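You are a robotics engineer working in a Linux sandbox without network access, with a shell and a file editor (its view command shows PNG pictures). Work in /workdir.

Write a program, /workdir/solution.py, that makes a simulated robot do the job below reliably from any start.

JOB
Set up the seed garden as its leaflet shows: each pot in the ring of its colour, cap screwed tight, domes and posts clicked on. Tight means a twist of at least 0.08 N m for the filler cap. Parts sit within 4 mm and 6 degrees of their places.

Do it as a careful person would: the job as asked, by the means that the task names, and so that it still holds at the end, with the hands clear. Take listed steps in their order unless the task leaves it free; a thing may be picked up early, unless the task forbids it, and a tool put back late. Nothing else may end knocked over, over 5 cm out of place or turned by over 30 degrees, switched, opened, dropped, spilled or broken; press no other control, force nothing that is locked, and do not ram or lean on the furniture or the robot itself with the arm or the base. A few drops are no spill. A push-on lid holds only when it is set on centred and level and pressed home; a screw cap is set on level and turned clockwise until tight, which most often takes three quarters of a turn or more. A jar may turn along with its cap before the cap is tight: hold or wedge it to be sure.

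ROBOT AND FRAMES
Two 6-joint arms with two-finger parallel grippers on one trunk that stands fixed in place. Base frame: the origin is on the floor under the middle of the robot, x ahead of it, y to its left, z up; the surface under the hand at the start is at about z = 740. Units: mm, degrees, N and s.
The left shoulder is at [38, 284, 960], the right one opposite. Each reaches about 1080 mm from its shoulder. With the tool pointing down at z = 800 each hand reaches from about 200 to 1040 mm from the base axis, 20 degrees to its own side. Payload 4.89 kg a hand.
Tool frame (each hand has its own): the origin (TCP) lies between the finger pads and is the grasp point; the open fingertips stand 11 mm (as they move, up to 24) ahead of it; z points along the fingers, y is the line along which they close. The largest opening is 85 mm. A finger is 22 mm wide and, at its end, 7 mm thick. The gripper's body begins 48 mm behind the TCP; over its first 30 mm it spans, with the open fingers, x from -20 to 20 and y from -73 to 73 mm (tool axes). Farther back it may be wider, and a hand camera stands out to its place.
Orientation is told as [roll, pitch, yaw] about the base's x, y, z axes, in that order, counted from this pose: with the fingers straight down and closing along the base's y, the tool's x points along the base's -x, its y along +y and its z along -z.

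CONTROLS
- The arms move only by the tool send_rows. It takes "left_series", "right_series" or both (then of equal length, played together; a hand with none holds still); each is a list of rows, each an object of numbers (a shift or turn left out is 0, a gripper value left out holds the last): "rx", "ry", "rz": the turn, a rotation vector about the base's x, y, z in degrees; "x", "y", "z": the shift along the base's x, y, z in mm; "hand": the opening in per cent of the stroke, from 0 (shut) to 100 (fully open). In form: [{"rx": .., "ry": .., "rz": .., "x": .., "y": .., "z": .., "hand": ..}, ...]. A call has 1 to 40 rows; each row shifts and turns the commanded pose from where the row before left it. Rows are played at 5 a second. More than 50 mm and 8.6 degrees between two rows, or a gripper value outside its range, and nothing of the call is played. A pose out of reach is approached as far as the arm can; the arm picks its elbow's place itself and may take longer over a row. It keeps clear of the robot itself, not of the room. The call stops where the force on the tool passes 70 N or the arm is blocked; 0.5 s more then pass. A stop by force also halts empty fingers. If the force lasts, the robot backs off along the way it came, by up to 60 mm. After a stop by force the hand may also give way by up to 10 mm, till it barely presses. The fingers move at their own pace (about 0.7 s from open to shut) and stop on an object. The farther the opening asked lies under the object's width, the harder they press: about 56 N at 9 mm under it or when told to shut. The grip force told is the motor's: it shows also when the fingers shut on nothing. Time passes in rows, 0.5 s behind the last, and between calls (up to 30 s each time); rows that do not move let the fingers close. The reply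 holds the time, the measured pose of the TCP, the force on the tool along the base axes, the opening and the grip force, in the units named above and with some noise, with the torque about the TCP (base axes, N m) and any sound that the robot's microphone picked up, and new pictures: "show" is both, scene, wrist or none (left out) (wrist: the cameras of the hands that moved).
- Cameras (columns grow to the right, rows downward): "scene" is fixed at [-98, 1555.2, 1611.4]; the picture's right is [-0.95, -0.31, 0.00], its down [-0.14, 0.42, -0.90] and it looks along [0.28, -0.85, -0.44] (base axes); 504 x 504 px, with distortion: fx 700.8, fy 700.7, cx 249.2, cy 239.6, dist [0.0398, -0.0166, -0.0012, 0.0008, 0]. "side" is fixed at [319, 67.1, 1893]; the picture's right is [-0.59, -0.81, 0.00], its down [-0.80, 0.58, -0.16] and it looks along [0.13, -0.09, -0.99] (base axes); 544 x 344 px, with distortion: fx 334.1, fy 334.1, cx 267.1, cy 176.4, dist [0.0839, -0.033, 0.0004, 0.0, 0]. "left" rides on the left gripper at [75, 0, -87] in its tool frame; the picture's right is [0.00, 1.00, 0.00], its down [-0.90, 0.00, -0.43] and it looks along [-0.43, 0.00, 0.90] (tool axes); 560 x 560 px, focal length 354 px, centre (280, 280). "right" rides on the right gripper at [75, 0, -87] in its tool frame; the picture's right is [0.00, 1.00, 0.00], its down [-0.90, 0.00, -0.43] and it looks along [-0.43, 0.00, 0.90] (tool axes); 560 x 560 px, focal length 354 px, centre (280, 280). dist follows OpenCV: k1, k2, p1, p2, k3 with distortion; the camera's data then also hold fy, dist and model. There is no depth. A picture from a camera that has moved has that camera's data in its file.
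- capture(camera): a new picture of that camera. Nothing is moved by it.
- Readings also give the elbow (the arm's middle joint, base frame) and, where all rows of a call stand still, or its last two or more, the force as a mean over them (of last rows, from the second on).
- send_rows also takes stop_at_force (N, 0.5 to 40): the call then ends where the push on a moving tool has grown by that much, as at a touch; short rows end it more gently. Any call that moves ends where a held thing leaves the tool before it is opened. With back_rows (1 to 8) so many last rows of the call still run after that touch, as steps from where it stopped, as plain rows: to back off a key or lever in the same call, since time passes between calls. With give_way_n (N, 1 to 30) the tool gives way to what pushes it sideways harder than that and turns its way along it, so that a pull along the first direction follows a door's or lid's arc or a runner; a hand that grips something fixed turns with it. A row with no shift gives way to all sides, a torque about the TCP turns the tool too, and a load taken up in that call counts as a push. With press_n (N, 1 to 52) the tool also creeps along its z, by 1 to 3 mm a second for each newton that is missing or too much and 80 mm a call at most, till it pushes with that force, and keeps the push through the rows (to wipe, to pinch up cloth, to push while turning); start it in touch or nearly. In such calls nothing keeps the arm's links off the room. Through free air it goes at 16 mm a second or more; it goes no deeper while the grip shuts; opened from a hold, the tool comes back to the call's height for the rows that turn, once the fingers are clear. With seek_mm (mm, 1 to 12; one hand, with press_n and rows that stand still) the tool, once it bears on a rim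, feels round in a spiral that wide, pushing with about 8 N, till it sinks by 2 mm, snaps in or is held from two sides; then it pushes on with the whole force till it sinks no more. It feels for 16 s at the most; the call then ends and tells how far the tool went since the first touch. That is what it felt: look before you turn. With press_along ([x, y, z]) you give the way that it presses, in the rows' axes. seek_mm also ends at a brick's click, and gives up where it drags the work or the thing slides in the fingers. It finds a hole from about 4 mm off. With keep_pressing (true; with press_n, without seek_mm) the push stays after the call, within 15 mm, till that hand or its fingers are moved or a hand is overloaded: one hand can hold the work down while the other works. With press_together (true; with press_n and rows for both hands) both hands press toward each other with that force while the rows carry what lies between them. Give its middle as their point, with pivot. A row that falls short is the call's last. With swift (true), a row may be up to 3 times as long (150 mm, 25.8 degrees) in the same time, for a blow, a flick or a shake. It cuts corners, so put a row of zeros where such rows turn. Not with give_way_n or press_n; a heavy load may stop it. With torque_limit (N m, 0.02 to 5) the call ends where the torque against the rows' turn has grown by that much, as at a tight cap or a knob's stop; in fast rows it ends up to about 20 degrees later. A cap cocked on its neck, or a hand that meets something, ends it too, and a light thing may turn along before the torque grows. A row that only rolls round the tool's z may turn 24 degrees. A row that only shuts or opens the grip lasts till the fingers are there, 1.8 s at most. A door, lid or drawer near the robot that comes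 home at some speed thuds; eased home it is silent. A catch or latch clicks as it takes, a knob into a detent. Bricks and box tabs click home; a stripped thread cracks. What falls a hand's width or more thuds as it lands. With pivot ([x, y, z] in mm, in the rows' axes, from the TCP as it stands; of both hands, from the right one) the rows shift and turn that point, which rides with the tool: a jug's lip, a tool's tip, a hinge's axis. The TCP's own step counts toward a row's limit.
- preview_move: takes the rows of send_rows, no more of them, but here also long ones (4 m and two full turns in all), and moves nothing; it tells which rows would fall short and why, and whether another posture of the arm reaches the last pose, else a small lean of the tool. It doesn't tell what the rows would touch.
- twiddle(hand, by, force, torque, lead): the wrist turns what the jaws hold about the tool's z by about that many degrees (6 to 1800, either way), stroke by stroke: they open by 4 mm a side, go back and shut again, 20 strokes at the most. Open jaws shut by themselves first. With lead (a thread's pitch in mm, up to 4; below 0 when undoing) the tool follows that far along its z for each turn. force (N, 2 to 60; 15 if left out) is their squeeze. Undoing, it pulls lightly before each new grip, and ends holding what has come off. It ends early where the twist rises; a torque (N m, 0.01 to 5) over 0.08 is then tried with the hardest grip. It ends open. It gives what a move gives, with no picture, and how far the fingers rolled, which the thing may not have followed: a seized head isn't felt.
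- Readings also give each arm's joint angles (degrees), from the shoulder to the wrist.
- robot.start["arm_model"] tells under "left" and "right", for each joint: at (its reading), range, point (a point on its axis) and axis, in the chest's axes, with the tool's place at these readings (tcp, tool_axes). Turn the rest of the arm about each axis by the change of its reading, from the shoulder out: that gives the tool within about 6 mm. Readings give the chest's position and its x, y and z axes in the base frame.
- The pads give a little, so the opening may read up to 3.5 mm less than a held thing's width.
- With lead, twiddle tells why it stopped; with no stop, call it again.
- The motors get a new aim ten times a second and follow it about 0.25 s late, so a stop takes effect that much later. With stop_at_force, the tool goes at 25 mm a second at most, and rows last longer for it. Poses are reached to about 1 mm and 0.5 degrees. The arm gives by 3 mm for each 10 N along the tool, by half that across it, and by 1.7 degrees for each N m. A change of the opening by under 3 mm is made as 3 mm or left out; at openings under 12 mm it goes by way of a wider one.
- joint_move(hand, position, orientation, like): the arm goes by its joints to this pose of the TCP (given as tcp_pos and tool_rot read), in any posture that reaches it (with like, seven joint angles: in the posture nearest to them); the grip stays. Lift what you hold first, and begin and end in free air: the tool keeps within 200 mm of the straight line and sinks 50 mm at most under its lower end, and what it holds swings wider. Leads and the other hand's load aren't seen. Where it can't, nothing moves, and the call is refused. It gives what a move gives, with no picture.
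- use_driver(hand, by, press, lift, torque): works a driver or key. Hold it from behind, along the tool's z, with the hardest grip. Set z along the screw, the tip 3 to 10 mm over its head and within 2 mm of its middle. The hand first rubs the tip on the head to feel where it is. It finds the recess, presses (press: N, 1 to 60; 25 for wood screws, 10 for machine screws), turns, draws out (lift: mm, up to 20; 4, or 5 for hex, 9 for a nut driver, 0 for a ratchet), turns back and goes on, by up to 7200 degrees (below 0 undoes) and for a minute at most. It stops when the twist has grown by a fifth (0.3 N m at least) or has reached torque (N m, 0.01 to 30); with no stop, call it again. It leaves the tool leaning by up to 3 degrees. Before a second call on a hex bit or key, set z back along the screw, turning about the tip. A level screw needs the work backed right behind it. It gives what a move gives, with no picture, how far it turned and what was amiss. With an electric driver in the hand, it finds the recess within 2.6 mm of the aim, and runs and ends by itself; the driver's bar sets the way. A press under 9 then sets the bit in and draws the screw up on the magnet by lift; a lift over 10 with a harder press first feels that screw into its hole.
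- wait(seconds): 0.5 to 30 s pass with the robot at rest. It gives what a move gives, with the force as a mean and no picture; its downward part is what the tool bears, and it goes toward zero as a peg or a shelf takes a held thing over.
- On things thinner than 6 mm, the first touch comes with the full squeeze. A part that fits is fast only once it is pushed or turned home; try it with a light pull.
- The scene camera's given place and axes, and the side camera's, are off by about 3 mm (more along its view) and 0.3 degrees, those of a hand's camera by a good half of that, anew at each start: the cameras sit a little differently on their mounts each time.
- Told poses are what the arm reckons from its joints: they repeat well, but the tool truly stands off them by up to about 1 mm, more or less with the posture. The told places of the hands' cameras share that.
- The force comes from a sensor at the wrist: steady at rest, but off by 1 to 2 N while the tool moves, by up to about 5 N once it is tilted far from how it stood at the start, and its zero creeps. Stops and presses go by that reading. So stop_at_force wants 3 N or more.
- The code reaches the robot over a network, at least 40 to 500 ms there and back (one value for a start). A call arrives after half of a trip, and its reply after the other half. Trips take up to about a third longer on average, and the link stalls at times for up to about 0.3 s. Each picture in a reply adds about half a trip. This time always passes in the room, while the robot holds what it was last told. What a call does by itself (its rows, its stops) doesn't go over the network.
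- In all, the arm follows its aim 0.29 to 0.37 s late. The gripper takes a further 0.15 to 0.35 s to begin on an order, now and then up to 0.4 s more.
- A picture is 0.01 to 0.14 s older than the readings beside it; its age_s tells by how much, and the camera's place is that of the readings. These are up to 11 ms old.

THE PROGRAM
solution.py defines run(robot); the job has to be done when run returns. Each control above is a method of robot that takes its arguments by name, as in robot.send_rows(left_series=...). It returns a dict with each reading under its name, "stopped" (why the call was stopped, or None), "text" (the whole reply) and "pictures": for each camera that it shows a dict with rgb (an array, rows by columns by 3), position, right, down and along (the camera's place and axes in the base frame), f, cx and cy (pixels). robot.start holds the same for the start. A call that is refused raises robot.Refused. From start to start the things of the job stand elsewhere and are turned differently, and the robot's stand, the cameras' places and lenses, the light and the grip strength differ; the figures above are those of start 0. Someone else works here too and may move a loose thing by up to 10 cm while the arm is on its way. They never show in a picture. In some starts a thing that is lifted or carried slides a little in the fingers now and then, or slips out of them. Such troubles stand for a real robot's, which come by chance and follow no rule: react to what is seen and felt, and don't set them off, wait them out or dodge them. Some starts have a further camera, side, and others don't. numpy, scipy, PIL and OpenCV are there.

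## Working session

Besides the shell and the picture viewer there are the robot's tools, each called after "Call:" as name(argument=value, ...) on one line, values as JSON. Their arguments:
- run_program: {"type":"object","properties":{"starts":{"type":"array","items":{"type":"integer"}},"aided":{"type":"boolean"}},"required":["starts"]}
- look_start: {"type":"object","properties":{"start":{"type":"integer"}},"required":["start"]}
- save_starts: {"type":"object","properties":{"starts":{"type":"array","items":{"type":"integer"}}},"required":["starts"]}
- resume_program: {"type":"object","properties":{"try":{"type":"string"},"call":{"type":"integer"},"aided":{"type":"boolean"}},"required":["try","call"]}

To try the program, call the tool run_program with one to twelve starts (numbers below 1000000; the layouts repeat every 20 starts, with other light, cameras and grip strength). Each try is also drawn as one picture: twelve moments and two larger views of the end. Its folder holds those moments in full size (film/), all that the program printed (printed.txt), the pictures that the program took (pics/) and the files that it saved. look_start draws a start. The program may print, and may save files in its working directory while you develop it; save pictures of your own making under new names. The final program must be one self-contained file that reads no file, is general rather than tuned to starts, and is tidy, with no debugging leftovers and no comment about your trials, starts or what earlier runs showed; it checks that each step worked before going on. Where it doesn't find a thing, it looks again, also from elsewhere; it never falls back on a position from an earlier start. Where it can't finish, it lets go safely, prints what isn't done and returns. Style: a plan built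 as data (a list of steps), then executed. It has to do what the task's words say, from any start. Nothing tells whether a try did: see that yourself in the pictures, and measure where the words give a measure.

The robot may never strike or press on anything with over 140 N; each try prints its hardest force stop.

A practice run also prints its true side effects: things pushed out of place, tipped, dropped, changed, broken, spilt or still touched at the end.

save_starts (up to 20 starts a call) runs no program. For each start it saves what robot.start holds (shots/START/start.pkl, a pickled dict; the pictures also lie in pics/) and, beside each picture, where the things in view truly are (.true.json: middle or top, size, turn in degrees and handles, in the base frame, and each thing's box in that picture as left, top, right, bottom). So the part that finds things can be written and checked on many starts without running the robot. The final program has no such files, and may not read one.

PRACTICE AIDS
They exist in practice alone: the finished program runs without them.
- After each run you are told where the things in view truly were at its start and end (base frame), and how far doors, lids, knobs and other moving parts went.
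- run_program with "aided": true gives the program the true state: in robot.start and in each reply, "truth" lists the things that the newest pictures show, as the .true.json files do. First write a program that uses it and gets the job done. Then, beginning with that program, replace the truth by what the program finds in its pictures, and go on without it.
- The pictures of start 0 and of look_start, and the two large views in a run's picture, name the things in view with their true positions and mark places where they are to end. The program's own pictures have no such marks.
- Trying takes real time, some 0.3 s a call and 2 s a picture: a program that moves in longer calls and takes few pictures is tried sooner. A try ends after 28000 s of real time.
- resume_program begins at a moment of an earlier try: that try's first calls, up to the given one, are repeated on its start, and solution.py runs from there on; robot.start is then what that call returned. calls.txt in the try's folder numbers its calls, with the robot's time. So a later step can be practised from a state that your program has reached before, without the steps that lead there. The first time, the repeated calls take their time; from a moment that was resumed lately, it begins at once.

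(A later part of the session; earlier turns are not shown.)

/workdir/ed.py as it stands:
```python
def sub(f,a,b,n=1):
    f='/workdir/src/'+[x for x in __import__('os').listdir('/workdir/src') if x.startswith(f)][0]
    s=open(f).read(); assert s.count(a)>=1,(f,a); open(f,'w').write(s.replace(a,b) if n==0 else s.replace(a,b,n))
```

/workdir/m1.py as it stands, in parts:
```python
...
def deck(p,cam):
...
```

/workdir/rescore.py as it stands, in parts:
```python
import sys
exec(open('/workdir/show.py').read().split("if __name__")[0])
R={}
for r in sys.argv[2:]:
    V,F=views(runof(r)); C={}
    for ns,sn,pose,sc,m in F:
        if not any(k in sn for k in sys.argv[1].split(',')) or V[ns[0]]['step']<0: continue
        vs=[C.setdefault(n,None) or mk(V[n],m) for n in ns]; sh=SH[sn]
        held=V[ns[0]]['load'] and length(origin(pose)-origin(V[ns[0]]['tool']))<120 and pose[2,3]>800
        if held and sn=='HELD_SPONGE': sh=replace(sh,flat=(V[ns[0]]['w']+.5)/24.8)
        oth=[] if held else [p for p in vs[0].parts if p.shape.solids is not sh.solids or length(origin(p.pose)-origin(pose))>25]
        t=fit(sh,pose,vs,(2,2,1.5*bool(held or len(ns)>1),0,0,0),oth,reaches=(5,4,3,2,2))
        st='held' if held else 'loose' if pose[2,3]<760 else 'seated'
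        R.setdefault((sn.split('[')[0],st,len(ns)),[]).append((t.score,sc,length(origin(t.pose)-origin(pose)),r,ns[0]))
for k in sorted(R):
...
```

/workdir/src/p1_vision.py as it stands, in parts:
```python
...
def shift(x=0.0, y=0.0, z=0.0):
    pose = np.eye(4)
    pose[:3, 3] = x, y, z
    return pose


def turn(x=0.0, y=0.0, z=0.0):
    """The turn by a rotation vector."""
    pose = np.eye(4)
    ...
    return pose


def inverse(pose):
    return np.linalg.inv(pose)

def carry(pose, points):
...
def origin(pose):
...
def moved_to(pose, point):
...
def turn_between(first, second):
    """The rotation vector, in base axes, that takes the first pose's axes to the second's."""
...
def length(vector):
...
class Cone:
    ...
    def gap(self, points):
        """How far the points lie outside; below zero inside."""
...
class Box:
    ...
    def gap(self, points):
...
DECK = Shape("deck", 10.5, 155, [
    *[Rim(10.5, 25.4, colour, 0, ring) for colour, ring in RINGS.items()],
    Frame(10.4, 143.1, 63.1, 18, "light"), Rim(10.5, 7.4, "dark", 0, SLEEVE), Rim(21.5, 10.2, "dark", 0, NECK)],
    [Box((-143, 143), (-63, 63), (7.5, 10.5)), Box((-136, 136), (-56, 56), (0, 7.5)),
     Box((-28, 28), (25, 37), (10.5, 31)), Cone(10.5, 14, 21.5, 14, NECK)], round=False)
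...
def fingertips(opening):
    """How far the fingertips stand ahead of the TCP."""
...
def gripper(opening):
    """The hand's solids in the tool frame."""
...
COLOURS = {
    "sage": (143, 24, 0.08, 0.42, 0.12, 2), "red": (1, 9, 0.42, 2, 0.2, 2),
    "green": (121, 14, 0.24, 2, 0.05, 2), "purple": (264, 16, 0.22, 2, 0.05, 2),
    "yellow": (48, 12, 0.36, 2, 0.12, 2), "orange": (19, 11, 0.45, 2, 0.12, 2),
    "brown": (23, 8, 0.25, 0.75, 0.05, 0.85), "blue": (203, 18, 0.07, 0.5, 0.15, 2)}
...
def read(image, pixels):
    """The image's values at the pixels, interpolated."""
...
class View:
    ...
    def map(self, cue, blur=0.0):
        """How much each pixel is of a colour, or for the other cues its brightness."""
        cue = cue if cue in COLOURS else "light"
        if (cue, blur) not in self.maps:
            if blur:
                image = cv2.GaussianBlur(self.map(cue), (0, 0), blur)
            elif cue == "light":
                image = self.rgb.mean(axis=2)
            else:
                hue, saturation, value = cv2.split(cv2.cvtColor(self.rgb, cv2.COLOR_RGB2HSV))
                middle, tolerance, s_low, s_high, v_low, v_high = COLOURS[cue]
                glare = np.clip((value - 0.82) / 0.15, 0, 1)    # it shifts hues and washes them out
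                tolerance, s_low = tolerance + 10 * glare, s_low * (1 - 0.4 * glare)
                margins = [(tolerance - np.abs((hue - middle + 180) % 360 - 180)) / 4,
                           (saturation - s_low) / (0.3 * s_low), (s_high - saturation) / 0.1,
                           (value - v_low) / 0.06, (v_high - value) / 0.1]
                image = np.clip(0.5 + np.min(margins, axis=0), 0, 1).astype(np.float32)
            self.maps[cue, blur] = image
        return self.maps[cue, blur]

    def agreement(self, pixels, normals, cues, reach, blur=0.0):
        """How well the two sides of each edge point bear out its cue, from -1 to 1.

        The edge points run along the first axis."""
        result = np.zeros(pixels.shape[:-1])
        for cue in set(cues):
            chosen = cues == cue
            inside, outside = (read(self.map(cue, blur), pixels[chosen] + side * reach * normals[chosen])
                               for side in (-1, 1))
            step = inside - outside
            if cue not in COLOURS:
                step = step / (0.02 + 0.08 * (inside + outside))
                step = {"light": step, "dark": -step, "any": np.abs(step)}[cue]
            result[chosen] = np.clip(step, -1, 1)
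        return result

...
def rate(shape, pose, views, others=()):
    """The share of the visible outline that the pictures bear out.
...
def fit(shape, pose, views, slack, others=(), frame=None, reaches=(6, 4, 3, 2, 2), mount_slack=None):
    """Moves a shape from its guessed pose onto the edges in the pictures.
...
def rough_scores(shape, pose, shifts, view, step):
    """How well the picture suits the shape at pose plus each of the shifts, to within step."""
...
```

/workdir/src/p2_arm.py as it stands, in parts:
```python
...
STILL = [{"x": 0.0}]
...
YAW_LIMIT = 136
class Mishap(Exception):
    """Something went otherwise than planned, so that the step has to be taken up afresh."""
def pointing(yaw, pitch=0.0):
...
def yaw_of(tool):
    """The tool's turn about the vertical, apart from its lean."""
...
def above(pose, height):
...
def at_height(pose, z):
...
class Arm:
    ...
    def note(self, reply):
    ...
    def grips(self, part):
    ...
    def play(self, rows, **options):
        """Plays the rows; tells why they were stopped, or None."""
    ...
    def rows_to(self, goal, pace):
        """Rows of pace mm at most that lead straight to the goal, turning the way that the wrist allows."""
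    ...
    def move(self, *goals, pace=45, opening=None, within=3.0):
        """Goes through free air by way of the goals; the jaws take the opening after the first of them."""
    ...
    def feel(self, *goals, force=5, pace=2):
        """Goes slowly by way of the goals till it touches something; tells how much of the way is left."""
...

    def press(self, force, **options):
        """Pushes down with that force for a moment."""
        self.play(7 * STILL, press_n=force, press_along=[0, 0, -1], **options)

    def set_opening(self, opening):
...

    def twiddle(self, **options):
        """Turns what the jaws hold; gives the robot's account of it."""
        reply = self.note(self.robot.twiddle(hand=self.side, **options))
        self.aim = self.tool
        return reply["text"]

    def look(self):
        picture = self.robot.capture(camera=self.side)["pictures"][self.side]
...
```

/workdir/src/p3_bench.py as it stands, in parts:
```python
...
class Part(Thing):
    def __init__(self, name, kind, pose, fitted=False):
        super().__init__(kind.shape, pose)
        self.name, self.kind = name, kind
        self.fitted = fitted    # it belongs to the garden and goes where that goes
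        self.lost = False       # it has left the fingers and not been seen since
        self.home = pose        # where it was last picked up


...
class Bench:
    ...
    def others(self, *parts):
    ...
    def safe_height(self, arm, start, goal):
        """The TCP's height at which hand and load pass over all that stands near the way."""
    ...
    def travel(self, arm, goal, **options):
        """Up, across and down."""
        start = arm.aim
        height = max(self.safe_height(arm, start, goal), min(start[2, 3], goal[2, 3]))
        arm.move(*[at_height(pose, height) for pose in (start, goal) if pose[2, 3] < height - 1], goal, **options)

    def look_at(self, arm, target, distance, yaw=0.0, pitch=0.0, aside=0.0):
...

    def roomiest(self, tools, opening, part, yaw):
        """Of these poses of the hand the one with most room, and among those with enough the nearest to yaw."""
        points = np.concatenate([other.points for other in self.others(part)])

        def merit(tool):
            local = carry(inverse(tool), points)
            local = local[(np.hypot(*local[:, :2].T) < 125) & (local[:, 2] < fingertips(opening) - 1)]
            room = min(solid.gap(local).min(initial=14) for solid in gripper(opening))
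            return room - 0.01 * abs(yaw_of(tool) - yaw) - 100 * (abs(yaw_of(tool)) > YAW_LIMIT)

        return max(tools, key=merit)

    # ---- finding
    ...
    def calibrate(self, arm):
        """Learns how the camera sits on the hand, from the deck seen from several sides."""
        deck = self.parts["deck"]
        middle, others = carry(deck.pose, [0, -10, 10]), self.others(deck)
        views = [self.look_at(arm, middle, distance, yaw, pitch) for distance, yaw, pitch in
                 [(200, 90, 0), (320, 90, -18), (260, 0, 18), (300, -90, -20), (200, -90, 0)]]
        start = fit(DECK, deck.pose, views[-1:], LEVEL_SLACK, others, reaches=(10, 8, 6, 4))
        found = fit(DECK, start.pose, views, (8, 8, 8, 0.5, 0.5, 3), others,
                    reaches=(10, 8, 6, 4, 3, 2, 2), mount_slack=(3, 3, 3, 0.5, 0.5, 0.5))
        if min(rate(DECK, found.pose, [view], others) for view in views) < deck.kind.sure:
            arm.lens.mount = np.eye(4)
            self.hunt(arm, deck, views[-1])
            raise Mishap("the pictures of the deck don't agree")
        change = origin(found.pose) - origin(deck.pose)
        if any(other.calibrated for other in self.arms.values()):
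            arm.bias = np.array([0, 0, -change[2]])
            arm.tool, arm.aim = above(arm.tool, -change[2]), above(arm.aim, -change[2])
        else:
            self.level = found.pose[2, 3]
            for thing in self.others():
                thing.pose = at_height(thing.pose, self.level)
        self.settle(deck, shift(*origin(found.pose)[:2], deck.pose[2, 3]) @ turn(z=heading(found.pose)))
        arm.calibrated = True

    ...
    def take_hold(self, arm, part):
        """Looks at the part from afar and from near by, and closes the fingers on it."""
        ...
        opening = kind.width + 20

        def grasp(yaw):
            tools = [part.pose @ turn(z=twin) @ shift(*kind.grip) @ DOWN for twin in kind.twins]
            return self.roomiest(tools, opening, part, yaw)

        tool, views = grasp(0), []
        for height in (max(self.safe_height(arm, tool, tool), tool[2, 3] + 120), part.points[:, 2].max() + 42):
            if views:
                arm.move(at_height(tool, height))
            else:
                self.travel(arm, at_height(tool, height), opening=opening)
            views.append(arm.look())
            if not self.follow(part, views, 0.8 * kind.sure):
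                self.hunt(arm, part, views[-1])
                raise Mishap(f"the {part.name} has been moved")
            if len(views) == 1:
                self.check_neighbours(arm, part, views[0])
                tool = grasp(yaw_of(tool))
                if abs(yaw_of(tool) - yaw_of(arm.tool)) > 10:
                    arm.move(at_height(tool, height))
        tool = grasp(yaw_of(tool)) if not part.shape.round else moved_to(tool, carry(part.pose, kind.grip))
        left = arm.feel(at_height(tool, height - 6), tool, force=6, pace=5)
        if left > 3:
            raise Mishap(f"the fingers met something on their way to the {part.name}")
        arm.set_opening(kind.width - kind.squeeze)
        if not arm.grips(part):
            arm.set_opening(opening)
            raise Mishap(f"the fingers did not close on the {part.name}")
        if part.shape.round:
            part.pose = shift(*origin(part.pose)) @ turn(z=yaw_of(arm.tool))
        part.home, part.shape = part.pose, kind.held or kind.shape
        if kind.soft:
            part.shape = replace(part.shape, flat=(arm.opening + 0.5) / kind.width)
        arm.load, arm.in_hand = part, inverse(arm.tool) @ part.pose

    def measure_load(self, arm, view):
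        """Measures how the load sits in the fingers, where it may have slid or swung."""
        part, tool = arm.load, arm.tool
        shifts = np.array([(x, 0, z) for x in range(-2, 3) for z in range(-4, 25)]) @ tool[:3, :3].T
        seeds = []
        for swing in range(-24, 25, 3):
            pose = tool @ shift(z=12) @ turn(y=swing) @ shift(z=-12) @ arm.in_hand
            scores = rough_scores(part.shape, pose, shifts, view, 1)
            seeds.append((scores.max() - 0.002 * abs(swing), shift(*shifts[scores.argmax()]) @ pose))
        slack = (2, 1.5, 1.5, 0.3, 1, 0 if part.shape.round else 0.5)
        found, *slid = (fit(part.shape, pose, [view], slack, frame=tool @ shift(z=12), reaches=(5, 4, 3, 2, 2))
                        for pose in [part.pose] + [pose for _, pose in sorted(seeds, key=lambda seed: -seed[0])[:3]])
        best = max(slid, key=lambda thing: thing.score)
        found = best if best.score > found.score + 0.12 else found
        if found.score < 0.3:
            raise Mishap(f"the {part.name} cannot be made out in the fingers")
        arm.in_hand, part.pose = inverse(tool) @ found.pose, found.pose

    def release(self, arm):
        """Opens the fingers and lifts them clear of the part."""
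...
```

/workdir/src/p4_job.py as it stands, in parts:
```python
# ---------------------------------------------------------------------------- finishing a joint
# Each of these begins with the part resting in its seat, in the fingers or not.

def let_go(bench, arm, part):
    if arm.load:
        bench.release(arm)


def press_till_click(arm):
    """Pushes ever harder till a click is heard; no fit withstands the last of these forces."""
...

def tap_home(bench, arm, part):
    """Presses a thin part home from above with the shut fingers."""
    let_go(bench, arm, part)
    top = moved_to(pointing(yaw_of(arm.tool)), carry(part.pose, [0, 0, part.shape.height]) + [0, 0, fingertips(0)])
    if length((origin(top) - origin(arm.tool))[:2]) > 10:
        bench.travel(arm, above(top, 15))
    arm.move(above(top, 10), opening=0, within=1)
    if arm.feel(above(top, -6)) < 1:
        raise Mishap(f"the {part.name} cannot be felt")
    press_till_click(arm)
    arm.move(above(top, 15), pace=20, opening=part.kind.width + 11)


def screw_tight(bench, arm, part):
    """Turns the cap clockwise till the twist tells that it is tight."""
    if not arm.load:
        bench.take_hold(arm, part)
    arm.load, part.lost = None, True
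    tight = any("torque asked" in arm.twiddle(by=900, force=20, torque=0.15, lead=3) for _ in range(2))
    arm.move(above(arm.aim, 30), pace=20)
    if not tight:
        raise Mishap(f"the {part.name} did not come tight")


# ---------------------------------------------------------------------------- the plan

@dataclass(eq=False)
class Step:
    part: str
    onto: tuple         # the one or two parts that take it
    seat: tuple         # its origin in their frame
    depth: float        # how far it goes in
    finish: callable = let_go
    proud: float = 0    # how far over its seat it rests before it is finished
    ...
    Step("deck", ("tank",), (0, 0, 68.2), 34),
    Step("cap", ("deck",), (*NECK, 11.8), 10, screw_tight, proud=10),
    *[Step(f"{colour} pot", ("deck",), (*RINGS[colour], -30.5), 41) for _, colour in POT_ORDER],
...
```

View /workdir/t.png

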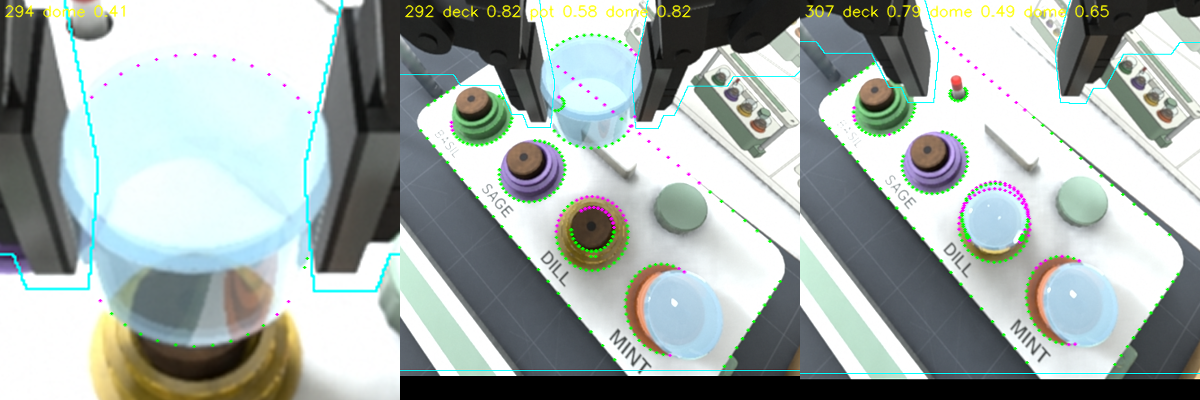

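```bash
cd /workdir && python3 - <<'E'
from ed import sub
sub('p1','''        """How much each pixel is of a colour, or for the other cues its brightness."""
        cue = cue if cue in COLOURS else "light"
''','''        """How much each pixel is of a colour; for the other cues its brightness, or all its channels."""
''')
sub('p1','''            elif cue == "light":
                image = self.rgb.mean(axis=2)
''','''            elif cue not in COLOURS:
                image = self.rgb if cue == "any" else self.rgb.mean(axis=2, keepdims=True)
''')
sub('p1','''                step = step / (0.02 + 0.08 * (inside + outside))
                step = {"light": step, "dark": -step, "any": np.abs(step)}[cue]
''','''                step = {"light": step, "dark": -step, "any": np.abs(step)}[cue].max(axis=-1)
                step = step / np.minimum(0.02 + 0.08 * (inside + outside).mean(axis=-1), 0.12)
''')
sub('p2','''    def twiddle(self, **options):
        """Turns what the jaws hold; gives the robot's account of it."""
        reply = self.note(self.robot.twiddle(hand=self.side, **options))
        self.aim = self.tool
        return reply["text"]

''','')
sub('p2','''    def press(self, force, **options):
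        """Pushes down with that force for a moment."""
        self.play(7 * STILL, press_n=force, press_along=[0, 0, -1], **options)
''','''    def sink(self, goal):
        """Goes down among things, ready to stop at a touch."""
        if self.feel(goal, force=7, pace=5) > 3:
            self.move(above(self.tool, 15), pace=10)
            raise Mishap(f"the {self.side} hand met something on its way down")

    def press(self, force, *goals, **options):
        """Pushes down with that force, for a moment or on the way through the goals."""
        rows = [row for goal in goals for row in self.rows_to(goal, 4)] or 7 * STILL
        return self.play(rows, press_n=force, press_along=[0, 0, -1], **options)
''')
sub('p3','''        arm.move(*[at_height(pose, height) for pose in (start, goal) if pose[2, 3] < height - 1], goal, **options)
''','''        clear = at_height(goal, max(goal[2, 3], self.safe_height(arm, goal, goal)))
        arm.move(*[at_height(pose, height) for pose in (start, clear) if pose[2, 3] < height - 1], clear, **options)
        if clear[2, 3] > goal[2, 3]:
            arm.sink(goal)
''')
sub('p3','''    def roomiest(self, tools, opening, part, yaw):
        """Of these poses of the hand the one with most room, and among those with enough the nearest to yaw."""
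        points = np.concatenate([other.points for other in self.others(part)])

        def merit(tool):
            local = carry(inverse(tool), points)
            local = local[(np.hypot(*local[:, :2].T) < 125) & (local[:, 2] < fingertips(opening) - 1)]
            room = min(solid.gap(local).min(initial=14) for solid in gripper(opening))
            return room - 0.01 * abs(yaw_of(tool) - yaw) - 100 * (abs(yaw_of(tool)) > YAW_LIMIT)

        return max(tools, key=merit)
''','''    def room(self, tool, opening, part):
        """The gap, as far as it matters, between the hand at that pose and all but the part."""
        local = carry(inverse(tool), np.concatenate([other.points for other in self.others(part)]))
        local = local[(np.hypot(*local[:, :2].T) < 125) & (local[:, 2] < fingertips(opening) - 1)]
        return min(solid.gap(local).min(initial=14) for solid in gripper(opening))

    def roomiest(self, tools, opening, part, yaw):
        """Of these poses of the hand the one with most room, and among those with enough the nearest to yaw."""
        return max(tools, key=lambda tool: self.room(tool, opening, part) - 0.01 * abs(yaw_of(tool) - yaw)
                   - 100 * (abs(yaw_of(tool)) > YAW_LIMIT))
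''')
sub('p3','''        if min(rate(DECK, found.pose, [view], others) for view in views) < deck.kind.sure:''','''        if found.score < 0.75 or min(rate(DECK, found.pose, [view], others) for view in views) < 0.5:''')
sub('p3','''            if views:
                arm.move(at_height(tool, height))
            else:''','''            if views:
                arm.sink(at_height(tool, height))
            else:''')
sub('p3','''                tool = grasp(yaw_of(tool))
                if abs(yaw_of(tool) - yaw_of(arm.tool)) > 10:
                    arm.move(at_height(tool, height))
''','''                tool = grasp(yaw_of(tool))
                if self.room(tool, opening, part) < 0 and part.shape.height < 2 * part.shape.radius:
                    self.draw_back(arm, part)
                    raise Mishap(f"the {part.name} was hemmed in")
                self.travel(arm, at_height(tool, height))
''')
sub('p3','''        left = arm.feel(at_height(tool, height - 6), tool, force=6, pace=5)
        if left > 3:
            raise Mishap(f"the fingers met something on their way to the {part.name}")
''','''        arm.sink(at_height(tool, height - 6), tool)
''')
sub('p2','''    def sink(self, goal):''','''    def sink(self, *goals):''')
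sub('p2','''self.feel(goal, force=7, pace=5)''','''self.feel(*goals, force=6, pace=5)''')
sub('p3','''        part.home, part.shape = part.pose, kind.held or kind.shape
        if kind.soft:
            part.shape = replace(part.shape, flat=(arm.opening + 0.5) / kind.width)
''','''        flat = (arm.opening + 0.5) / kind.width if kind.soft else 1.0
        part.shape = replace(kind.held or kind.shape, flat=flat, tint=None)
''')
sub('p3','''        self.home = pose        # where it was last picked up''','''        self.home = pose        # where it stood at first''')
sub('p3','''    def measure_load(self, arm, view):''','''    def fingertips_on(self, arm, part):
        """Sets the shut fingers on the middle of the part's top."""
        top = carry(part.pose, [0, 0, part.shape.height]) + [0, 0, fingertips(0)]
        yaws = [yaw_of(arm.tool), *range(-135, 136, 15)]
        tool = self.roomiest([moved_to(pointing(yaw), top) for yaw in yaws], 0, part, yaws[0])
        if length(origin(arm.tool)[:2] - top[:2]) > 10 or yaw_of(tool) != yaws[0]:
            self.travel(arm, above(tool, 30))
        arm.move(above(tool, 10), opening=0, within=1)
        if arm.feel(above(tool, -6)) < 1:
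            raise Mishap(f"the {part.name} cannot be felt")

    def draw_back(self, arm, part):
        """Draws a low part under the fingertips back to where it stood at first."""
        way = shift(*(origin(part.home) - origin(part.pose))[:2])
        self.fingertips_on(arm, part)
        arm.press(12)
        arm.press(12, way @ arm.aim)
        arm.move(above(arm.aim, 20), pace=10)
        part.pose, part.lost = way @ part.pose, True

    def measure_load(self, arm, view):''')
s=open('/workdir/src/p3_bench.py').read()
a=s.index("        seeds = []\n        for swing"); b=s.index("        arm.in_hand, part.pose = inverse(tool) @ found.pose, found.pose")
s=s[:a]+'''        seeds = []
        for swing in range(-24, 25, 3):
            pose = tool @ shift(z=12) @ turn(y=swing) @ shift(z=-12) @ arm.in_hand
            scores = rough_scores(part.shape, pose, shifts, view, 1)
            seeds.append((scores.max() + (swing == 0), shift(*shifts[scores.argmax()]) @ pose))
        slack = (2, 1.5, 1.5, 0.3, 1, 0 if part.shape.round else 0.5)
        finds = [fit(part.shape, pose, [view], slack, frame=tool @ shift(z=12), reaches=(5, 4, 3, 2, 2))
                 for pose in [part.pose] + [pose for _, pose in sorted(seeds, key=lambda seed: -seed[0])[:3]]]
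        found = max(finds, key=lambda thing: thing.score - 0.08 * (thing is not finds[0])
                    - min(0.03 * length(turn_between(part.pose, thing.pose)), 0.2))
        if found.score > (0.3 if found is finds[0] else 0.45):
    '''+s[b:]
open('/workdir/src/p3_bench.py','w').write(s)
s=open('/workdir/src/p4_job.py').read()
a=s.index("def tap_home"); b=s.index("# ---------------------------------------------------------------------------- the plan")
s=s[:a]+'''def tap_home(bench, arm, part):
    """Presses a thin part home from above with the shut fingers."""
    let_go(bench, arm, part)
    bench.fingertips_on(arm, part)
    press_till_click(arm)
    arm.move(above(arm.tool, 20), pace=20, opening=part.kind.width + 11)


def screw_tight(bench, arm, part):
    """Turns the cap clockwise about its own axis, stroke by stroke, till the twist tells that it is tight."""
    if not arm.load:
        bench.take_hold(arm, part)
    axis = shift(*origin(part.pose))

    def at_yaw(yaw):
        return axis @ turn(z=yaw - yaw_of(arm.aim)) @ inverse(axis) @ arm.aim

    for _ in range(6):
        yaws = np.arange(yaw_of(arm.aim), -STROKE_YAW, -4)[1:]
        stopped = len(yaws) and arm.press(8, *map(at_yaw, yaws), torque_limit=CAP_TORQUE)
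        if stopped:
            break
        again = at_yaw(STROKE_YAW)
        bench.release(arm)
        arm.move(at_height(again, arm.aim[2, 3]), within=1)
        arm.sink(again)
        bench.close_on(arm, part)
    bench.release(arm)
    if "torque" not in str(stopped):
        raise Mishap(f"the {part.name} did not come tight")


'''+s[b:]
s=s.replace('''# Each of these begins with the part resting in its seat, in the fingers or not.
''','''# Each of these begins with the part resting in its seat, in the fingers or not.

CAP_TORQUE = 0.15
STROKE_YAW = 110

''').replace("screw_tight, proud=10)","screw_tight, proud=4)")
open('/workdir/src/p4_job.py','w').write(s)
sub('p3','''        arm.set_opening(kind.width - kind.squeeze)
        if not arm.grips(part):
            arm.set_opening(opening)
''','''        self.close_on(arm, part)

    def close_on(self, arm, part):
        kind, opening = part.kind, arm.opening
        arm.set_opening(kind.width - kind.squeeze)
        if not arm.grips(part):
            arm.set_opening(opening)
''')
E
sed -n '/def take_hold/,/def fingertips_on/p' src/p3_bench.py; python3 rescore.py DOME,SPONGE,POT,POST,FLOAT,CAP,LUG 15_4 15_5
```

```text
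    def take_hold(self, arm, part):
        """Looks at the part from afar and from near by, and closes the fingers on it."""
        kind = part.kind
        opening = kind.width + 20

        def grasp(yaw):
            tools = [part.pose @ turn(z=twin) @ shift(*kind.grip) @ DOWN for twin in kind.twins]
            return self.roomiest(tools, opening, part, yaw)

        tool, views = grasp(0), []
        for height in (max(self.safe_height(arm, tool, tool), tool[2, 3] + 120), part.points[:, 2].max() + 42):
            if views:
                arm.sink(at_height(tool, height))
            else:
                self.travel(arm, at_height(tool, height), opening=opening)
            views.append(arm.look())
            if not self.follow(part, views, 0.8 * kind.sure):
                self.hunt(arm, part, views[-1])
                raise Mishap(f"the {part.name} has been moved")
            if len(views) == 1:
                self.check_neighbours(arm, part, views[0])
                tool = grasp(yaw_of(tool))
                if self.room(tool, opening, part) < 0 and part.shape.height < 2 * part.shape.radius:
                    self.draw_back(arm, part)
                    raise Mishap(f"the {part.name} was hemmed in")
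                self.travel(arm, at_height(tool, height))
        tool = grasp(yaw_of(tool)) if not part.shape.round else moved_to(tool, carry(part.pose, kind.grip))
        arm.sink(at_height(tool, height - 6), tool)
        self.close_on(arm, part)

    def close_on(self, arm, part):
        kind, opening = part.kind, arm.opening
        arm.set_opening(kind.width - kind.squeeze)
        if not arm.grips(part):
            arm.set_opening(opening)
            raise Mishap(f"the fingers did not close on the {part.name}")
        if part.shape.round:
            part.pose = shift(*origin(part.pose)) @ turn(z=yaw_of(arm.tool))
        flat = (arm.opening + 0.5) / kind.width if kind.soft else 1.0
        part.shape = replace(kind.held or kind.shape, flat=flat, tint=None)
        arm.load, arm.in_hand = part, inverse(arm.tool) @ part.pose

    def fingertips_on(self, arm, part):
('BARE_POTS', 'held', 1) 16 new [0.0, 0.46, 0.51] 0.66 old 0.47 0.66 shift [0.1 0.3] ('15_5', 153)
('CAP', 'held', 1) 4 new [0.5, 0.66, 0.69] 0.67 old 0.57 0.66 shift [0.2 0.4] ('15_4', 84)
('CAP', 'loose', 1) 2 new [0.84, 0.93] 0.89 old 0.84 0.86 shift [0. 0.] ('15_4', 78)
('CAP', 'loose', 2) 2 new [0.83, 0.85] 0.84 old 0.82 0.84 shift [0.7 1.1] ('15_5', 60)
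('CAP', 'seated', 1) 2 new [0.87, 0.93] 0.9 old 0.87 0.9 shift [0. 0.] ('15_5', 75)
('CAP', 'seated', 2) 2 new [0.84, 0.89] 0.86 old 0.84 0.86 shift [0.1 0.2] ('15_4', 93)
('DOME', 'held', 1) 16 new [0.58, 0.75, 0.78] 0.87 old 0.41 0.74 shift [0.1 0.4] ('15_4', 294)
('DOME', 'loose', 1) 8 new [0.97, 0.97, 0.98] 0.99 old 0.67 0.86 shift [0.  0.1] ('15_5', 237)
('DOME', 'loose', 2) 8 new [0.95, 0.96, 0.97] 0.97 old 0.69 0.88 shift [0.3 0.5] ('15_4', 334)
('DOME', 'seated', 1) 8 new [0.72, 0.77, 0.8] 0.86 old 0.54 0.86 shift [0.  0.1] ('15_4', 357)
('DOME', 'seated', 2) 8 new [0.68, 0.77, 0.77] 0.81 old 0.49 0.62 shift [0.1 0.4] ('15_4', 283)
('FLOAT', 'held', 1) 4 new [0.69, 0.69, 0.88] 0.79 old 0.69 0.78 shift [0.2 0.6] ('15_5', 30)
('FLOAT', 'loose', 1) 2 new [0.94, 0.94] 0.94 old 0.93 0.93 shift [0. 0.] ('15_4', 40)
('FLOAT', 'loose', 2) 2 new [0.91, 0.93] 0.92 old 0.91 0.92 shift [0.2 0.3] ('15_4', 40)
('FLOAT', 'seated', 1) 2 new [0.8, 0.81] 0.8 old 0.77 0.77 shift [0. 0.] ('15_5', 39)
('FLOAT', 'seated', 2) 2 new [0.8, 0.81] 0.8 old 0.77 0.78 shift [0. 0.] ('15_4', 56)
('HELD_SPONGE', 'held', 1) 16 new [0.84, 0.87, 0.89] 0.92 old 0.84 0.91 shift [0.3 0.7] ('15_4', 216)
('LUG', 'loose', 1) 4 new [0.29, 0.68, 0.74] 0.71 old 0.29 0.71 shift [0. 0.] ('15_4', 367)
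('POST', 'held', 1) 8 new [0.79, 0.87, 0.88] 0.89 old 0.78 0.88 shift [0.  0.1] ('15_4', 369)
('POST', 'loose', 1) 4 new [0.84, 0.87, 0.87] 0.87 old 0.83 0.87 shift [0. 0.] ('15_4', 361)
('POST', 'loose', 2) 4 new [0.82, 0.86, 0.87] 0.86 old 0.78 0.85 shift [1.2 1.9] ('15_5', 337)
('POST', 'seated', 1) 6 new [0.78, 0.78, 0.78] 0.81 old 0.76 0.8 shift [0. 0.] ('15_5', 386)
('POST', 'seated', 2) 4 new [0.8, 0.81, 0.85] 0.83 old 0.78 0.82 shift [0.  0.1] ('15_5', 375)
('POTS', 'loose', 1) 8 new [0.64, 0.69, 0.71] 0.73 old 0.63 0.73 shift [0. 0.] ('15_4', 153)
('POTS', 'loose', 2) 8 new [0.69, 0.71, 0.73] 0.75 old 0.71 0.73 shift [0.7 1.3] ('15_4', 117)
('SEATED_POT', 'seated', 1) 24 new [0.47, 0.53, 0.56] 0.82 old 0.48 0.82 shift [0.  0.7] ('15_5', 244)
('SEATED_POT', 'seated', 2) 8 new [0.62, 0.65, 0.67] 0.68 old 0.62 0.68 shift [0.1 0.5] ('15_4', 186)
('SPONGE', 'loose', 1) 8 new [0.86, 0.89, 0.9] 0.9 old 0.78 0.86 shift [0.1 0.2] ('15_4', 207)
('SPONGE', 'loose', 2) 8 new [0.79, 0.83, 0.83] 0.85 old 0.72 0.79 shift [0.6 1.5] ('15_4', 207)
('SPONGE', 'seated', 1) 8 new [0.79, 0.8, 0.88] 0.9 old 0.45 0.84 shift [0.1 0.1] ('15_4', 223)
('SPONGE', 'seated', 2) 8 new [0.78, 0.8, 0.84] 0.85 old 0.63 0.74 shift [0.2 0.5] ('15_4', 223)
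```

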